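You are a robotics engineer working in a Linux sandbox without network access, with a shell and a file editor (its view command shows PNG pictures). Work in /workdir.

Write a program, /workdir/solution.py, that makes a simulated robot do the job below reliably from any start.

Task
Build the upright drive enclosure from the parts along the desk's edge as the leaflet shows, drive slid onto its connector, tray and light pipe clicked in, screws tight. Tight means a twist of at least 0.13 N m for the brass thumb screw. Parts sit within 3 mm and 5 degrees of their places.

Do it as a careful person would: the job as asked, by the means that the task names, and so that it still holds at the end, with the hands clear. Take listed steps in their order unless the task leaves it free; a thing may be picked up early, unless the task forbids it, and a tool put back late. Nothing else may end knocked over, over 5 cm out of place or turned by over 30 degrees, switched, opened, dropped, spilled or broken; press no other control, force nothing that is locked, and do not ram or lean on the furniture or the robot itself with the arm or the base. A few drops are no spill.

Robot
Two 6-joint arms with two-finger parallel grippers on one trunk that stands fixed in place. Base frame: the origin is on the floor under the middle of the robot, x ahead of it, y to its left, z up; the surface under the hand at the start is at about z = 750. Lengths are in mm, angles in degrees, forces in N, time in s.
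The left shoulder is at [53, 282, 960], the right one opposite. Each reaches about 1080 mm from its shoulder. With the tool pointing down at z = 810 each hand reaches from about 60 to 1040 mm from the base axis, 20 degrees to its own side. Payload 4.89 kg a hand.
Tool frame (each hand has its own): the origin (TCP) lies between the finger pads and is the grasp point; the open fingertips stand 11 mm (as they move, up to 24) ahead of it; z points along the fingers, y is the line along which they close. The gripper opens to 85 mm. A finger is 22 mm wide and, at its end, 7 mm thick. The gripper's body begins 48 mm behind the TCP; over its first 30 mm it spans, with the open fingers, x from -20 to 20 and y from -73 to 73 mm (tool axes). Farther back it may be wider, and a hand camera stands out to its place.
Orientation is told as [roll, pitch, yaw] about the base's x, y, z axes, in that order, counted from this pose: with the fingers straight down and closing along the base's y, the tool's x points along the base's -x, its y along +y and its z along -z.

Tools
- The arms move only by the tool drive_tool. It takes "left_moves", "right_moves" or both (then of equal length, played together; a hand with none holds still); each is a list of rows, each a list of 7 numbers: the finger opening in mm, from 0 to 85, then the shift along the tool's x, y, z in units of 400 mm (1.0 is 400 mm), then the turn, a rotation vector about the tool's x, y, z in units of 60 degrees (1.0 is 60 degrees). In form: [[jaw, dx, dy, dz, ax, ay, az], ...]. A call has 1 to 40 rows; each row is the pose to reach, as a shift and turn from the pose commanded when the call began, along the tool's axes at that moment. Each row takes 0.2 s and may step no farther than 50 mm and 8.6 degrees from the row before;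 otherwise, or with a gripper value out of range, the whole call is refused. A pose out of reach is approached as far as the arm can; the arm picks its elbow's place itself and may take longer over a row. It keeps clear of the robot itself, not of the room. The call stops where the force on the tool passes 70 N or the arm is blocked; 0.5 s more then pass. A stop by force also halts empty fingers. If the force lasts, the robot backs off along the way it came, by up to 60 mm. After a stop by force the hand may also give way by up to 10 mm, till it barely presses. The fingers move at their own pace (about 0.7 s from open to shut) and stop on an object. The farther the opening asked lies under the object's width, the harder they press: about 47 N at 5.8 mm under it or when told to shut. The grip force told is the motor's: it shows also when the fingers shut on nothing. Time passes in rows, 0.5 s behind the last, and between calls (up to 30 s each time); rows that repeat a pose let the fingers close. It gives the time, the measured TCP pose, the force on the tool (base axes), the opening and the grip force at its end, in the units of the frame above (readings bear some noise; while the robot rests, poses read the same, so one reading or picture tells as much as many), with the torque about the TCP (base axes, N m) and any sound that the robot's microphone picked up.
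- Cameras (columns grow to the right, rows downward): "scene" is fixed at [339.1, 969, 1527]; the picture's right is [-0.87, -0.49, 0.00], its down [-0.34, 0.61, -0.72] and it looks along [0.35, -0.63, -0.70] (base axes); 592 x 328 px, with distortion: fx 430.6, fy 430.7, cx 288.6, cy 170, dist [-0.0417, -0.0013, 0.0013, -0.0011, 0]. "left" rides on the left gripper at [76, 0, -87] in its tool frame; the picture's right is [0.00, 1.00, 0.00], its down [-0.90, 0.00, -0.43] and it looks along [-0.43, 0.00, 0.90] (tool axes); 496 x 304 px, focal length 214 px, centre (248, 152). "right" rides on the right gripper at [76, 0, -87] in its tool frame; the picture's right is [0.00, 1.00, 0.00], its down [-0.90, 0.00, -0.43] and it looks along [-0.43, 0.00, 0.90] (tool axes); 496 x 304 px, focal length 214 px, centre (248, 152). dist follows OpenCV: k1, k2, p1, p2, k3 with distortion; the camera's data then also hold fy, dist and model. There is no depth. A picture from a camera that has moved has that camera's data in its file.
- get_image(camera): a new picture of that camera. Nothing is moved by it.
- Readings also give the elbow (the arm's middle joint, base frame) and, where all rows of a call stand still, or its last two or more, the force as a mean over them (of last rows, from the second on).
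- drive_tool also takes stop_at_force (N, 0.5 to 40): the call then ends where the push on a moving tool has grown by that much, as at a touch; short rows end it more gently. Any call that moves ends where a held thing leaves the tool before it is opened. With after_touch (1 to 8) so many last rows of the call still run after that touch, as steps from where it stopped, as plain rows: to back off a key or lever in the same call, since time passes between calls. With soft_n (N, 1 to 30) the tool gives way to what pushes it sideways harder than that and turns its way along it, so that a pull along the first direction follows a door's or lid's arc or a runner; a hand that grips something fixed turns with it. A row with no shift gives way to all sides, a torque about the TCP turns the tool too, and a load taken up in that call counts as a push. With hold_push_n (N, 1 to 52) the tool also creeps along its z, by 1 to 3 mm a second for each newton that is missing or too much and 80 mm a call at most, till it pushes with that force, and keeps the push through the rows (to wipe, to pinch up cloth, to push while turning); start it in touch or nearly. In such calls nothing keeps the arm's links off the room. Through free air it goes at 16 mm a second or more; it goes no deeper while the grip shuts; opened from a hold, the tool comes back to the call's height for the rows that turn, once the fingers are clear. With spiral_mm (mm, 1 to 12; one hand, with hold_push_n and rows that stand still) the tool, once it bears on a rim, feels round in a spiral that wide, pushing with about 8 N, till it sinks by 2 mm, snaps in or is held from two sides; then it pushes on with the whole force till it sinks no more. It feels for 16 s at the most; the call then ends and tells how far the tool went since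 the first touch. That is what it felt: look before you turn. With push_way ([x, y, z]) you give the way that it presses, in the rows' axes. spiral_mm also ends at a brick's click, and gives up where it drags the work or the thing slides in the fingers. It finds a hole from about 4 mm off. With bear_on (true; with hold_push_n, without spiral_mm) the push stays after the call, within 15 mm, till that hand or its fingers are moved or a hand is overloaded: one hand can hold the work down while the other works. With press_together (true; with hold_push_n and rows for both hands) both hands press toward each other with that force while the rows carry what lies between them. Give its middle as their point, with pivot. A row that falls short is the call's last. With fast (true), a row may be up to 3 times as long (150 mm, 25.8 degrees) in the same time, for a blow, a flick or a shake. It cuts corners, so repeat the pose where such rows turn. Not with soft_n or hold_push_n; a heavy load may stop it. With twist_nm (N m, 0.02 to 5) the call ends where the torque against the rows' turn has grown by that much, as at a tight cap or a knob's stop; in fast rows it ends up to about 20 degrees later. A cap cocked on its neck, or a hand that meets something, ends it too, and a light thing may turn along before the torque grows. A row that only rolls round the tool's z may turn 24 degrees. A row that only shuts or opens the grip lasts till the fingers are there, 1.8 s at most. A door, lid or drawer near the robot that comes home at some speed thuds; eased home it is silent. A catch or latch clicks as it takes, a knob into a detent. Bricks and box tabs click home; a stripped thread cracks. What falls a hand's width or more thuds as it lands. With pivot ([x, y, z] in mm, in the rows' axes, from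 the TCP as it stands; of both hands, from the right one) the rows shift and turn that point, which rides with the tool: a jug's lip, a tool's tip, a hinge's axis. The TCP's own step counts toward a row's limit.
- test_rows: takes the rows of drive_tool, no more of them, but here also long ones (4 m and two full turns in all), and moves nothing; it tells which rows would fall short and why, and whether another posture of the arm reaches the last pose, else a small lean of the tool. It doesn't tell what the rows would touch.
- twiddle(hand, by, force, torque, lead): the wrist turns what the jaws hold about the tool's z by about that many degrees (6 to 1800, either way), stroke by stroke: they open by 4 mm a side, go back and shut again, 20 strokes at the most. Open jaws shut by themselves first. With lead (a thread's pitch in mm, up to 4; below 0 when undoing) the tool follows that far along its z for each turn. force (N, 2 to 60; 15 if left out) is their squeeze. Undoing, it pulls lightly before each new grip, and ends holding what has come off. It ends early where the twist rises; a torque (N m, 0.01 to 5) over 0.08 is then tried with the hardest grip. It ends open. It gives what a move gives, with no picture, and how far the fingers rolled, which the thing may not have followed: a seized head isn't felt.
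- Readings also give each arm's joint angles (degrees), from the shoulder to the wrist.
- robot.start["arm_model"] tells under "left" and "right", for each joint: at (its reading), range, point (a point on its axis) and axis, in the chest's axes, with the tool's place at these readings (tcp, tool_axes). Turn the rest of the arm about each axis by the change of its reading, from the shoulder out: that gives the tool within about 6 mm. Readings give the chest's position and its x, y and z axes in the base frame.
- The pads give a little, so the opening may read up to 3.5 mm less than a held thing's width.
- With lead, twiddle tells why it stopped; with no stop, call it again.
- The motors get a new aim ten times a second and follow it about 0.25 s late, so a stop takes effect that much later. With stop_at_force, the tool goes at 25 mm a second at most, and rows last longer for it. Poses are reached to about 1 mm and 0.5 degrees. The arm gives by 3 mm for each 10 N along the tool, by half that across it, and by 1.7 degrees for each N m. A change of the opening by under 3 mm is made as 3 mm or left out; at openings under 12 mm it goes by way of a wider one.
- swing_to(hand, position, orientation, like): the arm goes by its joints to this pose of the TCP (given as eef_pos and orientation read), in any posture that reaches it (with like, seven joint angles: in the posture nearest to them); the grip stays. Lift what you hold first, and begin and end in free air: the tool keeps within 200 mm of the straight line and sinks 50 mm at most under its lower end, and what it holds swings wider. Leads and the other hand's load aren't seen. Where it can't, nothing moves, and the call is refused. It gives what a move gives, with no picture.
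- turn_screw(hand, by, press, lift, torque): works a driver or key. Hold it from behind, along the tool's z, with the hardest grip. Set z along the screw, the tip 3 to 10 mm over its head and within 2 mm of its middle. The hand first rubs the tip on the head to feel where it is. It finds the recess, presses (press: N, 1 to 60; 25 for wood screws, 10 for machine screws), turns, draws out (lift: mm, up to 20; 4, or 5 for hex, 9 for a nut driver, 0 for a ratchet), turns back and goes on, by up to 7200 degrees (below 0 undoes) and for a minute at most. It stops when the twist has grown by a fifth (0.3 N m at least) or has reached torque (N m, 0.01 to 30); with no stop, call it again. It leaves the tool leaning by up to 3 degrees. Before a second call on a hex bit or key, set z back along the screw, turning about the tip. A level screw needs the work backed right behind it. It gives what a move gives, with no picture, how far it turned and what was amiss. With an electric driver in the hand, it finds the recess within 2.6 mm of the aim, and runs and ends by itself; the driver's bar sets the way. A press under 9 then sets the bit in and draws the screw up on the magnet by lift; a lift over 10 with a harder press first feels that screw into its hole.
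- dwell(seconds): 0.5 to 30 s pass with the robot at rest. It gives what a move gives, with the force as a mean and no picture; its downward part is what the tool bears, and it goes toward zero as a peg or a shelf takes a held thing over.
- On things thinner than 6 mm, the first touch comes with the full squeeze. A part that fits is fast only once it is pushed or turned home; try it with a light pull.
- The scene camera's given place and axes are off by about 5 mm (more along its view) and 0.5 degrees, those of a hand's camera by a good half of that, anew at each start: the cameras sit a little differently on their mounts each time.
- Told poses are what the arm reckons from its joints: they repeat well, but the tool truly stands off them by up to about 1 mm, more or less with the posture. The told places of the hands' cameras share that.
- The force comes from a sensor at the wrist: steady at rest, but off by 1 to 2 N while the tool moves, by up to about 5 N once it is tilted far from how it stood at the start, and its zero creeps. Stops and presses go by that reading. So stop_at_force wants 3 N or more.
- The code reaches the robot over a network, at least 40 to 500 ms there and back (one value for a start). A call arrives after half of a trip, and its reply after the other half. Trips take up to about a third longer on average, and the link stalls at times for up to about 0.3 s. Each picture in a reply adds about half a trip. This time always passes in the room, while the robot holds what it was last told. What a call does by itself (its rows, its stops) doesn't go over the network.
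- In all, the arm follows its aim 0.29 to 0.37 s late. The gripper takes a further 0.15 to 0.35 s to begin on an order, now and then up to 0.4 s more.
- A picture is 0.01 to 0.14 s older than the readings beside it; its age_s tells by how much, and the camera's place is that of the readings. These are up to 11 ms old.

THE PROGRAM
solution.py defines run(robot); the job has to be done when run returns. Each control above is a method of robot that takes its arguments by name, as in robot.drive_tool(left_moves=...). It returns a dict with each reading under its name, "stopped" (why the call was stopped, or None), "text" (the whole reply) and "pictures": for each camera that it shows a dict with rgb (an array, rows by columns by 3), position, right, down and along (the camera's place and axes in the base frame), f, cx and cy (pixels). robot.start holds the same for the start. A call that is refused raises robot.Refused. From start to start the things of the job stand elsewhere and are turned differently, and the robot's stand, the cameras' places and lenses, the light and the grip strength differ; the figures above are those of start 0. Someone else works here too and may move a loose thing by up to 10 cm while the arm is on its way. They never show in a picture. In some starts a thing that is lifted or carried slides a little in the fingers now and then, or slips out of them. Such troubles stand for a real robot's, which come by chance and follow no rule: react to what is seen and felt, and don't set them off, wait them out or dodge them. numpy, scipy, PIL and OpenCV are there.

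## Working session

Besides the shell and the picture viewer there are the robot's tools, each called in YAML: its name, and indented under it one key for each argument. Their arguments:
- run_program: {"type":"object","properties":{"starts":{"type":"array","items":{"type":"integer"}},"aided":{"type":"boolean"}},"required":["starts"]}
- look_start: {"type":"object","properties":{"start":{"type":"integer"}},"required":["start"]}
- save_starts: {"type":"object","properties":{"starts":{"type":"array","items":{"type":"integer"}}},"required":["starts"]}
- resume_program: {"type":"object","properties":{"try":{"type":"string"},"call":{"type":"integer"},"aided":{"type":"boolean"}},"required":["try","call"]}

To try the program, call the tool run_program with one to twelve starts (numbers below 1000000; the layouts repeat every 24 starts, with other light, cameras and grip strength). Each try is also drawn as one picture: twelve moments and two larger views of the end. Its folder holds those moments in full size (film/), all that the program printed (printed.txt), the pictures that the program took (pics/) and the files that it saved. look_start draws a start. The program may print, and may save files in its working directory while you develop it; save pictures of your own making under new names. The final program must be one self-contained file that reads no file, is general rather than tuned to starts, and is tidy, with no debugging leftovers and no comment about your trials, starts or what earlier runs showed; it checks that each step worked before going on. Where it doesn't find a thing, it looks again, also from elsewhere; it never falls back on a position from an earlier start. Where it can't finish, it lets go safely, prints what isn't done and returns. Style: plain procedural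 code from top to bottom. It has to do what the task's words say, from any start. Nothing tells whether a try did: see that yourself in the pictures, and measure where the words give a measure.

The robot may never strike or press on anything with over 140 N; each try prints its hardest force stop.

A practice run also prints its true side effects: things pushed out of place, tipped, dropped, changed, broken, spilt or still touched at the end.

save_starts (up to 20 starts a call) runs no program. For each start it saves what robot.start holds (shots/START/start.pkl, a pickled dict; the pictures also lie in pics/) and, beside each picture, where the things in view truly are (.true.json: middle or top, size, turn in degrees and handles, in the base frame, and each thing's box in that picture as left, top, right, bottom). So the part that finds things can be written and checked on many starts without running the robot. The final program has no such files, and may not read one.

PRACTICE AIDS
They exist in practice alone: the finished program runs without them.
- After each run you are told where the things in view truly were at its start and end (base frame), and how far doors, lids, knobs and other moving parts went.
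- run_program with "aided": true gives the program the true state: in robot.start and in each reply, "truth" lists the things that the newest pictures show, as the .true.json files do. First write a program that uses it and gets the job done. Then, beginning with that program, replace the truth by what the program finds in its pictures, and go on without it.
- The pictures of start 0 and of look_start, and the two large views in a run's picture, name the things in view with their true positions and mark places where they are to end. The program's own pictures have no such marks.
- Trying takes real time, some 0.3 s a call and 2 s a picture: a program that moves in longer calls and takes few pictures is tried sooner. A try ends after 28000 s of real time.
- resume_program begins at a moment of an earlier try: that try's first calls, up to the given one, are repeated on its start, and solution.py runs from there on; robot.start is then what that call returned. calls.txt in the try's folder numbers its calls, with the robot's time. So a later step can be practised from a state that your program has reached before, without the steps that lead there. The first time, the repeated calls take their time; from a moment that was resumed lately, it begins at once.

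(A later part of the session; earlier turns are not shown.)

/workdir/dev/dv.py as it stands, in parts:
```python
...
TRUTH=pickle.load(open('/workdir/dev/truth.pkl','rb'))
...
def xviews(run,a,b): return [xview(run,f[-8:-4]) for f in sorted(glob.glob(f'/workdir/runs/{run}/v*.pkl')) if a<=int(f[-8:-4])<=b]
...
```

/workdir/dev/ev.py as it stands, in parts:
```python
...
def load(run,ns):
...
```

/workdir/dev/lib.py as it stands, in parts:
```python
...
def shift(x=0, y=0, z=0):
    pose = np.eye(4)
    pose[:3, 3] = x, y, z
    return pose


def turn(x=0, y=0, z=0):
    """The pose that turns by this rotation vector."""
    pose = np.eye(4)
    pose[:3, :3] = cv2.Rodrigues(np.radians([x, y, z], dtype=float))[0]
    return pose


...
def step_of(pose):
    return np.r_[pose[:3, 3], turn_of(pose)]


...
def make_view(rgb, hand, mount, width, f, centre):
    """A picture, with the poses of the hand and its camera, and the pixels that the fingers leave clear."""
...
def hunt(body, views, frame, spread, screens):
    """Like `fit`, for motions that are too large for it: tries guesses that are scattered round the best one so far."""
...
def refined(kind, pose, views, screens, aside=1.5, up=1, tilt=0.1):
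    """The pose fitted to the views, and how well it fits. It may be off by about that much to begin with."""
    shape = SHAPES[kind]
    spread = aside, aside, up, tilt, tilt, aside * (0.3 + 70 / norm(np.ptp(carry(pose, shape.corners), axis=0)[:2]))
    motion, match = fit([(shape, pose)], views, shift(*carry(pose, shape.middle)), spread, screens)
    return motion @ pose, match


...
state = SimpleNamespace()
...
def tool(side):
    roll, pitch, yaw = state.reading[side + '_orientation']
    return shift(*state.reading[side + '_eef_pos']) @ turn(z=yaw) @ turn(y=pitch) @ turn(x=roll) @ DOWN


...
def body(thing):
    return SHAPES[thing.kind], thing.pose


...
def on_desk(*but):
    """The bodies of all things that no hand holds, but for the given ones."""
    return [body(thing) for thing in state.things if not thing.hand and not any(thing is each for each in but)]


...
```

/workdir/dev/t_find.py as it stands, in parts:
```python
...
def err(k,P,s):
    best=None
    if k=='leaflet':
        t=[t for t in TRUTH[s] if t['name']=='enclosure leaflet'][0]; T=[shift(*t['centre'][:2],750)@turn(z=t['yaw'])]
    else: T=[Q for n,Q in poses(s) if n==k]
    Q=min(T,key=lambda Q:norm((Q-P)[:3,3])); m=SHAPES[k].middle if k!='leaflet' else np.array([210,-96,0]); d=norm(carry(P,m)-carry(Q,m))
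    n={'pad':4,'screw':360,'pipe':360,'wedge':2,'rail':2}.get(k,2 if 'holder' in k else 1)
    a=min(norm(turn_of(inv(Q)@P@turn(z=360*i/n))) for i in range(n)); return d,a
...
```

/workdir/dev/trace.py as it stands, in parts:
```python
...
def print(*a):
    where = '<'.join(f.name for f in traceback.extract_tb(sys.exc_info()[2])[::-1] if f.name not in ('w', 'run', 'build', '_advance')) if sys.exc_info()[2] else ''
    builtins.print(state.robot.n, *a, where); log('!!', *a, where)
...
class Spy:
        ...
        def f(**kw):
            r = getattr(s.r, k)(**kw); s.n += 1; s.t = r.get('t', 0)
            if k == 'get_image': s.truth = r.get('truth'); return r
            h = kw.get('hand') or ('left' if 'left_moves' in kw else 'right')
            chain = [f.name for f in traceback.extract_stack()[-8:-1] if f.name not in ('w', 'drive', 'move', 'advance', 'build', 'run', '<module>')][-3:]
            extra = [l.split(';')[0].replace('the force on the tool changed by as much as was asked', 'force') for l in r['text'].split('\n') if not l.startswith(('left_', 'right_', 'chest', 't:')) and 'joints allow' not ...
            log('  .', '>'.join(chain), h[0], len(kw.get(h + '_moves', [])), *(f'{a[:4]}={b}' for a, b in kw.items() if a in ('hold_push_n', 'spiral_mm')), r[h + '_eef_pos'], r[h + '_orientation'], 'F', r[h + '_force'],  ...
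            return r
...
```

View /workdir/runs/036_start23/film.png

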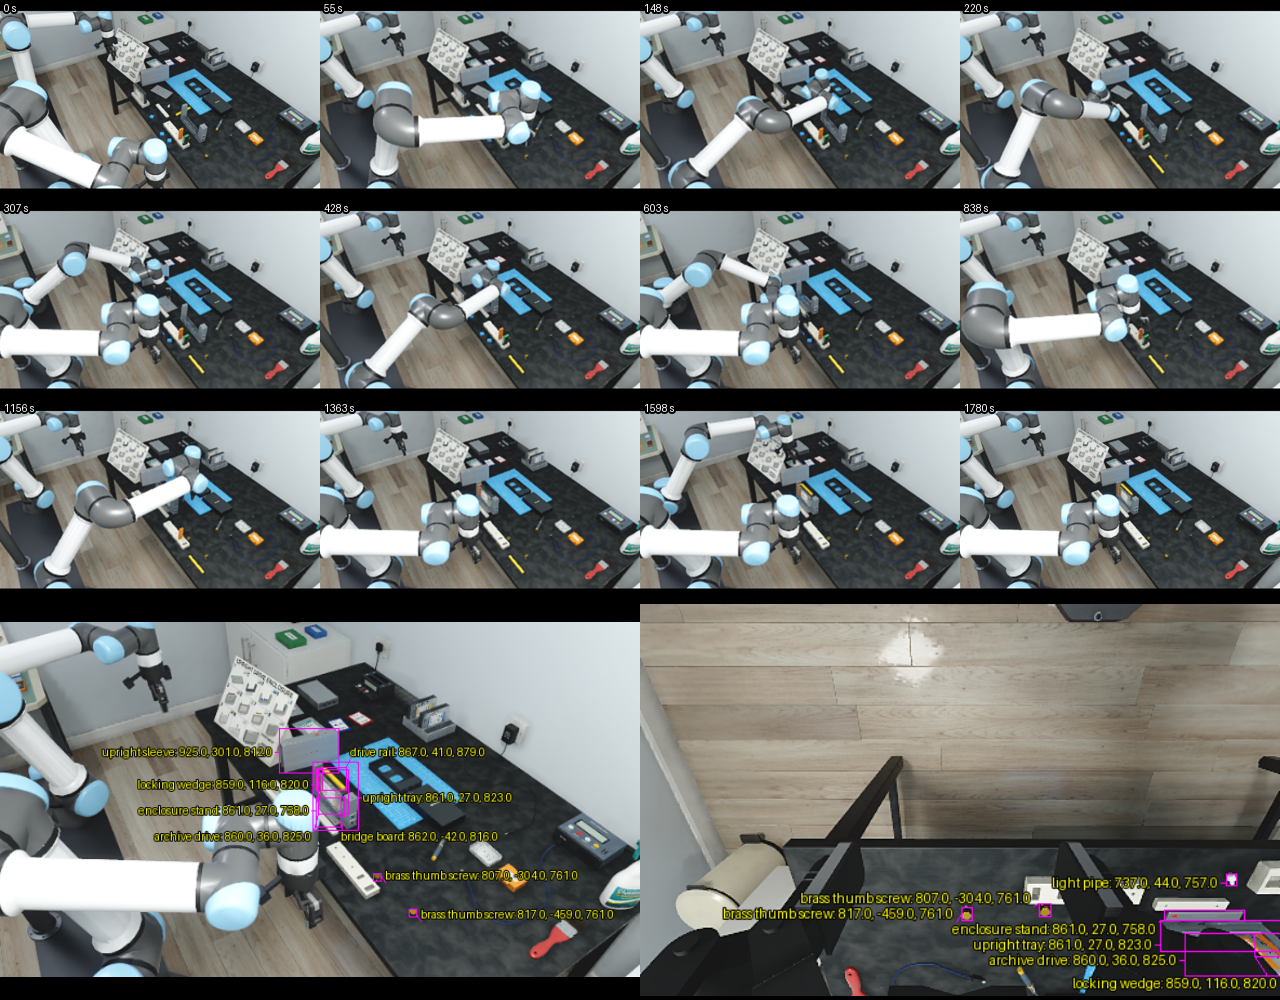

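```bash
cd /workdir && cat > dev/t_stock.py <<'EOF'
from ev import *
def first_views(run):
    d=pickle.load(open(sorted(glob.glob(f'/workdir/runs/{run}/mark_*.pkl'),key=lambda f:int(f.split('_')[-2]))[0],'rb'))
    V=xviews(run,0,33)
    for v in V: v.pose=v.tool@d['mounts'][v.side]; v.clear=make_view(v.rgb,v.tool,d['mounts'][v.side],85,v.f,v.centre).clear
    return V,[SimpleNamespace(**t) for t in d['things']]
if __name__=='__main__':
  for s in range(24):
    run=f'{"035" if s<12 else "036"}_start{s}'
    if s==6: continue
    V,T=first_views(run); t=[t for t in TRUTH[s] if t['name']=='enclosure leaflet'][0]; Q=shift(*t['centre'][:2],750)@turn(z=t['yaw'])
    L=[t for t in T if t.kind=='leaflet'][0]; S=[body(t) for t in T if t.kind=='sleeve']
    t0=time.time(); mo,m=hunt(body(L),V,L.pose,(20,3,.5,.1,.1,1),S)
    print(s,step_of(inv(Q)@L.pose)[[0,1,5]].round(1),'%.2f'%refined('leaflet',L.pose,V,S)[1],step_of(inv(Q)@mo@L.pose)[[0,1,5]].round(1),'%.2f'%m,'true %.2f'%refined('leaflet',Q,V,S)[1],'%.0fs'%(time.time()-t0),flush=True)
EOF
timeout 570 dev/py dev/t_stock.py
```

```text
0 [ 0.7 -0.   0.1] 0.59 [ 0.3 -0.3  0.1] 0.51 true 0.58 6s
1 [-0.2 -1.6 -0.4] 0.52 [-0.7 -2.7 -0.3] 0.52 true 0.53 6s
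2 [-0.2  1.1  0.4] 0.53 [-0.7  1.2  0.3] 0.49 true 0.53 5s
3 [-0.2  1.4 -0.4] 0.52 [-0.8  1.5 -0.4] 0.49 true 0.52 5s
4 [-0.   0.2  0.2] 0.61 [-0.1  0.2  0.2] 0.60 true 0.61 5s
5 [0.7 0.9 0.1] 0.58 [ 1.   1.  -0.1] 0.54 true 0.58 7s
7 [ 0.5 -0.4  0.1] 0.55 [ 0.2  0.4 -0.1] 0.50 true 0.55 6s
8 [23.9 -1.   0.1] 0.33 [-1.   0.9 -0. ] 0.47 true 0.55 5s
9 [0.4 0.1 0.4] 0.60 [0.4 0.2 0.4] 0.59 true 0.60 6s
10 [1.7 0.5 0.1] 0.56 [ 1.9 -0.4  0.4] 0.48 true 0.56 6s
11 [ 1.2  1.7 -0.6] 0.53 [ 1.   1.8 -0.6] 0.51 true 0.53 5s
12 [ 0.7 -0.   0. ] 0.63 [ 1.2  0.3 -0.1] 0.54 true 0.63 6s
13 [ 0.3  0.4 -0.1] 0.57 [-0.1  0.7 -0.2] 0.53 true 0.57 5s
14 [ 0.1 -0.5 -0.2] 0.57 [ 0.1 -0.1 -0.2] 0.55 true 0.57 4s
15 [1.4 1.6 0.1] 0.51 [0.7 1.3 0.1] 0.41 true 0.51 6s
16 [-0.4  1.2  0.3] 0.52 [-0.6  1.7  0.2] 0.51 true 0.52 5s
17 [-0.6 -0.1 -0.1] 0.59 [-0.1  0.1 -0.3] 0.42 true 0.59 6s
18 [-0.6  0.5  0.7] 0.56 [-0.6  0.6  0.6] 0.56 true 0.56 5s
19 [ 0.7 -0.   0.3] 0.50 [0.1 0.  0.3] 0.49 true 0.51 6s
20 [ 0.1  0.5 -0.1] 0.60 [-0.   0.7 -0.2] 0.55 true 0.60 6s
21 [ 1.6 -0.2 -0.2] 0.61 [ 1.6 -0.2 -0.4] 0.49 true 0.61 7s
22 [38.6  0.9  0.3] 0.31 [0.7 0.6 0.3] 0.47 true 0.56 7s
23 [26.9 -0.3 -0.4] 0.38 [ 0.6  0.2 -0.5] 0.44 true 0.63 6s
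```

```bash
cd /workdir && cat > /tmp/a.py <<'EOF'
from t_stock import *
from t_find import err
import collections
M=collections.defaultdict(list)
for s in range(24):
    run=f'{"035" if s<12 else "036"}_start{s}'
    if s==6: continue
    V,T=first_views(run); state.things=T; out=[]
    for t in T:
        d,a=err(t.kind,t.pose,s); m=refined(t.kind,t.pose,V,on_desk(t))[1]
        if d>3 or a>5: out.append(f'{t.kind} {d:.0f}mm {a:.0f}deg m{m:.2f}')
        else: M[t.kind].append(m)
    print(s,*out)
for k,v in M.items(): print(k,np.percentile(v,[0,10,50,100]))
EOF
timeout 570 dev/py /tmp/a.py | grep ' '
```

```text
0 screw 7mm 89deg m0.33
1 leaflet 3mm 0deg m0.52
8 leaflet 24mm 0deg m0.33
16 rail 4mm 179deg m0.71
22 leaflet 39mm 0deg m0.31
23 leaflet 26mm 0deg m0.38
sleeve [0.6  0.64 0.73 0.78]
leaflet [0.5  0.53 0.57 0.64]
tray [0.54 0.59 0.65 0.74]
board [0.48 0.55 0.59 0.66]
rail [0.43 0.6  0.75 0.85]
wedge [0.64 0.7  0.73 0.8 ]
parts holder [0.68 0.72 0.78 0.84]
stand [0.56 0.62 0.69 0.77]
drive [0.5  0.53 0.6  0.67]
drive holder [0.53 0.62 0.66 0.7 ]
rail holder [0.48 0.71 0.76 0.83]
screw [0.55 0.7  0.77 0.87]
pad [0.51 0.68 0.74 0.84]
pipe [0.51 0.52 0.6  0.66]
```

```bash
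cd /workdir && wc -l dev/src/*
```

```text
  140 dev/src/10_geometry.py
   71 dev/src/20_models.py
  138 dev/src/30_fit.py
   44 dev/src/35_calibrate.py
  145 dev/src/40_find.py
  253 dev/src/50_arm.py
  358 dev/src/60_plan.py
  201 dev/src/70_look.py
  383 dev/src/80_hands.py
 1733 total
```

```bash
cd /workdir && cat dev/src/10_* dev/src/20_* dev/src/30_*
```

```text
"""Builds the upright drive enclosure with two arms, guided by the hand cameras.

Lengths are in mm, angles in degrees and forces in N. A pose is a 4 x 4 matrix,
a shape is a union of convex solids, and a body is a pair of shape and pose.
"""
import contextlib
import functools
import itertools
from types import SimpleNamespace

import cv2
import numpy as np
from numpy.linalg import inv, norm
from scipy.optimize import least_squares
from scipy.spatial import ConvexHull, cKDTree
from scipy.spatial.transform import Rotation


# ---------------------------------------------------------------- geometry

def shift(x=0, y=0, z=0):
    pose = np.eye(4)
    pose[:3, 3] = x, y, z
    return pose


def turn(x=0, y=0, z=0):
    """The pose that turns by this rotation vector."""
    pose = np.eye(4)
    pose[:3, :3] = cv2.Rodrigues(np.radians([x, y, z], dtype=float))[0]
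    return pose


def turn_of(pose):
    return Rotation.from_matrix(pose[:3, :3]).as_rotvec(degrees=True)


def nudge(step):
    """The pose made of a shift and a rotation vector, given as six numbers."""
    return shift(*step[:3]) @ turn(*step[3:])


def step_of(pose):
    return np.r_[pose[:3, 3], turn_of(pose)]


def carry(pose, points):
    return points @ pose[:3, :3].T + pose[:3, 3]


def unit(vectors):
    return vectors / (norm(vectors, axis=-1, keepdims=True) + 1e-9)


def box(xs, ys, zs):
    """The corners of a box; a single number stands for a width about zero."""
    spans = [span if np.ndim(span) else (-span / 2, span / 2) for span in (xs, ys, zs)]
    return np.array(list(itertools.product(*spans)), float)


def ring(diameter, z, x=0, y=0, sides=16):
    angles = np.arange(sides) * 2 * np.pi / sides
    return np.c_[x + diameter / 2 * np.cos(angles), y + diameter / 2 * np.sin(angles), np.full(sides, z)]


def rod(diameter, zs, x=0, y=0, sides=16):
    return np.vstack([ring(diameter, z, x, y, sides) for z in zs])


def both_sides(*solids):
    return [corners * (1, side, 1) for corners in solids for side in (1, -1)]


def make_shape(*solids, marks=(), spacing=2.5, colour=(185, 185, 185)):
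    """The faces of convex solids, and points along their edges and along loops drawn on them."""
    planes, edges = [], []
    for corners in solids:
        hull = ConvexHull(corners)
        planes.append(np.unique(hull.equations.round(5) + 0.0, axis=0))
        for face, corner in np.ndindex(hull.neighbors.shape):
            other = hull.neighbors[face, corner]
            normals = hull.equations[[face, other], :3]
            if face < other and normals[0] @ normals[1] < 0.999:
                edges.append([*corners[np.delete(hull.simplices[face], corner)], *normals])
    for loop in marks:
        normal = unit(np.cross(loop[1] - loop[0], loop[2] - loop[1]))
        edges += [[a, b, normal, normal] for a, b in zip(loop, np.roll(loop, -1, axis=0))]
    edges = np.array(edges)
    counts = np.ceil(norm(edges[:, 1] - edges[:, 0], axis=1) / spacing).astype(int)
    share = np.concatenate([(np.arange(count) + 0.5) / count for count in counts])[:, None]
    start, end, first, second = np.repeat(edges, counts, axis=0).transpose(1, 0, 2)
    corners = np.vstack(solids)
    middle = (corners.min(axis=0) + corners.max(axis=0)) / 2
    shape = SimpleNamespace(solids=solids, corners=corners, middle=middle, planes=np.vstack(planes),
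                            radius=norm(corners - middle, axis=1).max(), colour=np.float32(colour),
                            firsts=np.cumsum([0] + [len(faces) for faces in planes[:-1]]))
    points = start + share * (end - start)
    bend = (first * second).sum(axis=1)
    across, left, right = (distance(shape, points + 0.1 * way) > 0
                           for way in (first + second, first - second, second - first))
    real = across & ((bend > 0.999) | (left & right))
    shape.points, shape.along = points[real], unit(end - start)[real]
    shape.normals = np.stack([first, second])[:, real]
    shape.rounded = ((bend > 0.85) & (bend < 0.999))[real]
    return shape


def distance(shape, points):
    """How far points, in the shape's own frame, lie outside it at least."""
    heights = shape.planes[:, :3] @ points.T + shape.planes[:, 3:]
    return np.maximum.reduceat(heights, shape.firsts).min(axis=0)


def gap(bodies, others, enough=12):
    """The least distance between two groups of bodies, told up to `enough`."""
    least = enough
    for one, other in itertools.product(bodies, others):
        (a, a_pose), (b, b_pose) = one, other
        if norm(carry(a_pose, a.middle) - carry(b_pose, b.middle)) > a.radius + b.radius + least:
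            continue
        for (a, a_pose), (b, b_pose) in (one, other), (other, one):
            points = carry(inv(b_pose) @ a_pose, a.points)
            near = (abs(points - b.middle) < b.corners.max(axis=0) - b.middle + enough).all(axis=1)
            if near.any():
                least = min(least, distance(b, points[near]).min())
    return least


def screened(body, eye, points, margin):
    """Which points the body, grown by the margin, hides from the eye."""
    shape, pose = body
    planes = shape.planes @ inv(pose)
    near = (planes[:, :3] @ eye + planes[:, 3] - margin)[:, None]
    far = planes[:, :3] @ points.T + planes[:, 3:] - margin
    crossing = near / (near - far + 1e-9)
    enter = np.where(near > 0, np.where(far > 0, 2, crossing), 0)
    leave = np.where((near <= 0) & (far > 0), crossing, 1)
    return (np.maximum.reduceat(enter, shape.firsts) < np.minimum.reduceat(leave, shape.firsts)).any(axis=0)


# ---------------------------------------------------------------- the parts

# Each part's frame is parallel to the tray's once it is fitted: x toward the thick post, z up.
DESK = 750
PEGS, POCKETS, SCREW_HOLES, PIPE_HOLE = (-36, 15), (-62, -10, 40), (-104, 104), 68
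ARROWS = {'stand': np.array([(59, -36.5, 10), (69.5, -32, 10), (59, -27.5, 10)]),
          'sleeve': np.array([(28, -7.5, 120), (47, 0, 120), (28, 7.5, 120)])}
SHAPES = {
    'stand': make_shape(box(148.6, 82.6, (0, 9.5)), *(np.vstack([rod(9, (9.5, 14.5), x), ring(6, 17, x)]) for x in PEGS),
                        marks=[ARROWS['stand']]),
    'tray': make_shape(
        box(226, 41, (0, 7.5)), box((-113, -95), 34.4, (7.5, 112.5)), box((79, 113), 34.4, (7.5, 112.5)),
        box((-113, -95), 32.6, (112.5, 126)), box((79, 113), 32.6, (112.5, 126)),
        *both_sides(np.vstack([box((-95, 64), (13.8, 17.2), (7.5, 24.5)), box((-95, 64), (16.9, 17.2), (7.5, 26.7))]),
                    box((64, 79), (15.6, 17.2), (7.5, 28))),
        marks=[*(ring(5, 126, x) for x in SCREW_HOLES), *(ring(9.7, 7.5, x) for x in PEGS),
               *(box(25.3, 25.3, (7.5, 7.5))[[0, 4, 6, 2]] + (x, 0, 0) for x in POCKETS)]),
    'pad': make_shape(box(24, 24, (0, 10)), spacing=1.5, colour=(95, 170, 220)),
    'board': make_shape(box(13, 30, (0, 96)), box((-14, -6.5), (7.2, 11.1), (16, 58.5)), colour=(110, 180, 135),
                        marks=[box((-6.5, -6.5), 28, (2, 94))[[0, 1, 3, 2]],
                               *(box(12, (15, 15), (29, 90))[[0, 1, 5, 4]] * (way, way, 1) for way in (1, -1))]),
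    'drive': make_shape(np.vstack([box((-70.7, 73.5), (-10.4, 12.9), (0, 101.6)), box(147, (-10.4, 12.9), (5, 96.6))]),
                        box(138, (-13, -10.4), (4, 97.6)), marks=[ring(3.1, 101.6, x, 6.6) for x in (-56.5, 3.5, 45)]),
    'wedge': make_shape(box(10.9, 24, (0, 104)), colour=(240, 190, 130)),
    'rail': make_shape(box(124, 12, (0, 10)), rod(3, (-4, 0), -50.8), rod(3, (-4, 0), 50.8), colour=(236, 212, 90)),
    'sleeve': make_shape(box(226, 40.5, (118, 120)), *both_sides(box(226, (18.2, 20.25), (0, 118))),
                         marks=[ARROWS['sleeve'], ring(6.3, 120, PIPE_HOLE), *(ring(5.7, 120, x) for x in SCREW_HOLES)]),
    'screw': make_shape(np.vstack([ring(18.3, 12, sides=24), ring(19.5, 0, sides=24)]), rod(4.5, (-11, 0)),
                        spacing=1.5, colour=(205, 175, 65)),
    'pipe': make_shape(np.vstack([rod(13, (0, 9.2)), ring(9.5, 11)]), np.vstack([rod(6, (-12.6, 0)), ring(3.8, -15)]),
                       spacing=1.2),
    'rail holder': make_shape(box(140, 24, (0, 10))),
    'parts holder': make_shape(box(220, 50, (0, 20))),
    'drive holder': make_shape(*both_sides(box(164, (15, 30), (0, 22))), box((-82, -75), 30, (0, 22)),
                               box((75, 82), 30, (0, 22))),
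    'leaflet': make_shape(np.vstack([box(420, 193, (0, 3)), box(420, (57, 57), (265, 265))]), spacing=6),
}


# ---------------------------------------------------------------- the robot's shape

SIDES = {'left': 1, 'right': -1}
DOWN = turn(y=180)
CAMERA = shift(76, 0, -87) @ turn(y=-25.5) @ turn(z=90)
PALM = make_shape(rod(79, (-142, -78), sides=12), rod(92, (-200, -142), sides=8),
                  box((-54, -30), 34, (-135, -83)), box((30, 95), 40, (-150, -105)),
                  carry(CAMERA, box(46, 46, (-30, 2))), spacing=8)
WRIST = make_shape(rod(116, (-60, 62), sides=8), spacing=12)
FOREARM = make_shape(rod(116, (-55, 447), sides=8), spacing=20)


def fingertip(opening):
    """How far the fingertips stand ahead of the TCP."""
    return np.sqrt(57.5 ** 2 - (opening / 2 - 5.6) ** 2) - 33


@functools.lru_cache(maxsize=None)
def fingers(opening):
    y, z = opening / 2, fingertip(opening)
    back = [(y + 8, z - 6), (y + 13, z - 17), (y + 15, z - 38), (y + 8, z - 38)]
    links = [(y + 1, z - 38), (y + 15, z - 38), (y + 31, z - 47), (63 + y / 7, -64 - y / 2), (63, -92), (5, -80)]
    return make_shape(*both_sides(box(22, (y, y + 8), (z - 38, z)),
                                  np.array([(x, *corner) for x in (-8, 8) for corner in back]),
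                                  np.array([(x, *corner) for x in (-20, 20) for corner in links])),
                      box(64, 62, (-90, -71)), spacing=4)


def hand_bodies(tool, opening):
    return [(fingers(round(opening)), tool), (PALM, tool)]


# ---------------------------------------------------------------- fitting shapes to pictures

LIGHT = ((np.arange(256) / 64) ** 2.2).astype(np.float32)


def project(view, points):
    """Pixels and depths of points of the base frame."""
    local = carry(inv(view.pose), points)
    return view.f * local[..., :2] / np.maximum(local[..., 2:], 1) + view.centre, local[..., 2]


def colours_at(image, pixels):
    return cv2.remap(image, pixels.astype(np.float32), None, cv2.INTER_CUBIC, borderMode=cv2.BORDER_REPLICATE)


def in_sight(view, points, screens=()):
    """Which points lie within the picture, with neither the fingers nor the screens before them."""
    pixels, depth = project(view, points)
    seen = (depth > 25) & (abs(pixels - view.centre) < view.centre - 3).all(axis=1)
    for body in *view.hand, *screens:
        if seen.any():
            seen[seen] = ~screened(body, view.pose[:3, 3], points[seen], 0.8)
    return seen


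def make_view(rgb, hand, mount, width, f, centre):
    """A picture, with the poses of the hand and its camera, and the pixels that the fingers leave clear."""
    view = SimpleNamespace(rgb=rgb, tool=hand, pose=hand @ mount, f=f, centre=centre, hand=hand_bodies(hand, width)[:1])
    rows, columns = np.mgrid[2:rgb.shape[0]:4, 2:rgb.shape[1]:4]
    rays = np.dstack([columns - centre[0], rows - centre[1], 0 * rows + f]).reshape(-1, 3)
    clear = ~screened(view.hand[0], view.pose[:3, 3], carry(view.pose, rays), 1).reshape(rows.shape)
    view.clear = cv2.resize(clear.astype(np.uint8), rgb.shape[1::-1])
    return view


def visible_edges(bodies, view, screens=()):
    """Points on the edges in sight, the edges' directions, and which of them border a face that is lit from above."""
    eye, edges = view.pose[:3, 3], []
    for shape, pose in bodies:
        points = carry(pose, shape.points)
        facing = (shape.normals * (carry(inv(pose), eye) - shape.points)).sum(axis=2) > 0
        seen = np.where(shape.rounded, facing[0] != facing[1], facing[0] | facing[1])
        for body in bodies:
            seen[seen] = ~screened(body, eye, points[seen], -0.05)
        seen[seen] = in_sight(view, points[seen], screens)
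        lit = (facing & (shape.normals @ pose[2, :3] > 0.6)).any(axis=0)
        edges.append((points[seen], shape.along[seen] @ pose[:3, :3].T, lit[seen]))
    return [np.concatenate(column) for column in zip(*edges)]


def edges_across(view, pixels, tangents, normals, reach):
    """Offsets and weights of the picture's edges that cross the normals within `reach` pixels."""
    offsets = np.arange(-reach - 1.5, reach + 1.6, 0.5)
    lines, image = pixels[:, None] + offsets[:, None] * normals[:, None], LIGHT[view.rgb]
    strips = np.array([colours_at(image, lines + aside * tangents[:, None]) for aside in (-1.2, 0, 1.2)])
    profile = strips.mean(axis=0)
    rise = norm(profile[:, 3:] - profile[:, :-3], axis=2)
    before, here, after = rise[:, :-2], rise[:, 1:-1], rise[:, 2:]
    skew = norm(strips[2] - strips[0], axis=2)[:, 2:-3]
    level = (abs(profile[:, 4:-1] + profile[:, 1:-4]).mean(axis=2) / 2 + 0.03) ** 0.77
    contrast = np.maximum(0, (here - 0.6 * skew) / level - 0.1) * ((here > before) & (here >= after))
    strongest = cv2.dilate(contrast, np.ones((1, 11)))
    weights = contrast / (contrast + 0.2) * np.minimum(1, 2.5 * contrast / (strongest + 1e-6)) ** 2
    places = offsets[2:-3] + 0.25 + 0.25 * ((after - before) / (2 * here - before - after + 1e-9)).clip(-1, 1)
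    best = np.argsort(-weights, axis=1)[:, :2 + reach // 3]
    return np.take_along_axis(places, best, axis=1), np.take_along_axis(weights, best, axis=1)


def edge_cues(view, points, along, lit, frame, reach):
    """For each expected edge point: how a step in the frame moves it, the edges found near it, and its trust."""
    pixels, _ = project(view, points)
    runs = project(view, points + along)[0] - pixels
    tangents = unit(runs)
    normals = tangents[:, ::-1] * (1, -1)
    slopes = [((project(view, carry(frame @ nudge(step) @ inv(frame), points))[0] - pixels) * normals).sum(axis=1)
              for step in 0.01 * np.eye(6)]
    places, weights = edges_across(view, pixels, tangents, normals, reach)
    near = cKDTree(pixels).query(pixels, 12)[1] % len(pixels)
    apart = ((pixels[near] - pixels[:, None]) * normals[:, None]).sum(axis=2)
    rival = ((abs((tangents[near] * tangents[:, None]).sum(axis=2)) > 0.95)
             & (norm(np.cross(points[near] - points[:, None], along[:, None]), axis=2) > 0.8))
    merged = (rival & (abs(apart) < 2) & (lit[near] >= lit[:, None])).any(axis=1)
    trust = np.minimum(1, 1.5 * norm(runs, axis=1)) * np.where(merged, 0.05, np.where(lit, 1, 0.5))
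    if reach <= 3:
        claimed = abs(places[..., None] - apart[:, None]) + 1 < abs(places[..., None])
        weights = weights * ~(claimed & rival[:, None]).any(axis=2)
    return 100 * np.array(slopes).T, places, weights * trust[:, None], trust


def fit(bodies, views, frame, spread, screens=()):
    """Finds the rigid motion, within about `spread` in the frame's axes, that lays the bodies on the pictures' edges.

    Gives the motion and the share of their edges that the pictures bear out.
    """
    spread = np.array(spread, float)
    total, match = np.zeros(6), 0.0
    depth = min(norm(carry(pose, shape.middle) - view.pose[:3, 3]) for view in views for shape, pose in bodies)
    widest = int(np.clip(2.5 * spread[:3].max() * views[0].f / depth + 3, 4, 18))
    for reach, widths in (widest, (2.5, 2, 1.5, 1, 1, 0.7)), (3, (1.2, 0.8, 0.6)), (3, (0.6, 0.5, 0.5)):
        motion = frame @ nudge(total) @ inv(frame)
        moved = [(shape, motion @ pose) for shape, pose in bodies]
        edges = [(view, *visible_edges(moved, view, screens)) for view in views]
        cues = [edge_cues(*seen, motion @ frame, reach) for seen in edges if len(seen[1]) >= 8]
        if not cues:
            return np.eye(4), 0.0
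        every = 1 + sum(len(cue[0]) for cue in cues) // (500 if reach > 3 else 2000)
        slopes, places, weights, trust = (np.concatenate(column)[::every] for column in zip(*cues))
        steps = np.random.default_rng(0).normal(size=(60 if reach > 3 else 1, 6)) * spread
        steps[0] = 0
        for width in widths:
            misses = places - (steps @ slopes.T)[..., None]
            pulls = weights * np.exp(-0.5 * (misses / width) ** 2)
            miss = np.take_along_axis(misses, pulls.argmax(axis=2)[..., None], axis=2)[..., 0]
            pull = pulls.max(axis=2)
            stiffness = (slopes.T * pull[:, None]) @ slopes + np.diag(spread ** -2)
            force = (pull * miss) @ slopes - (total + steps) / spread ** 2
            steps = steps + np.linalg.solve(stiffness, force[..., None])[..., 0]
        matches = pull.sum(axis=1) / (trust.sum() + 2)
        best = np.argmax(matches - 0.003 * (((total + steps) / spread) ** 2).sum(axis=1))
        total, match = step_of(nudge(total) @ nudge(steps[best])), matches[best]
    return frame @ nudge(total) @ inv(frame), match


def score_of(result):
    return result[1]


def hunt(body, views, frame, spread, screens):
    """Like `fit`, for motions that are too large for it: tries guesses that are scattered round the best one so far."""
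    (shape, pose), leader = body, (np.eye(4), 0)
    for step in [np.zeros(6), *np.random.default_rng(0).normal(0, 0.75, (50, 6)) * spread]:
        guess = leader[0] @ frame @ nudge(step) @ inv(frame)
        motion, match = fit([(shape, guess @ pose)], views, guess @ frame, np.divide(spread, 3), screens)
        oddity = norm(step_of(inv(frame) @ motion @ guess @ frame) / spread) ** 2
        leader = max(leader, (motion @ guess, match - 0.012 * oddity), key=score_of)
    return leader
```

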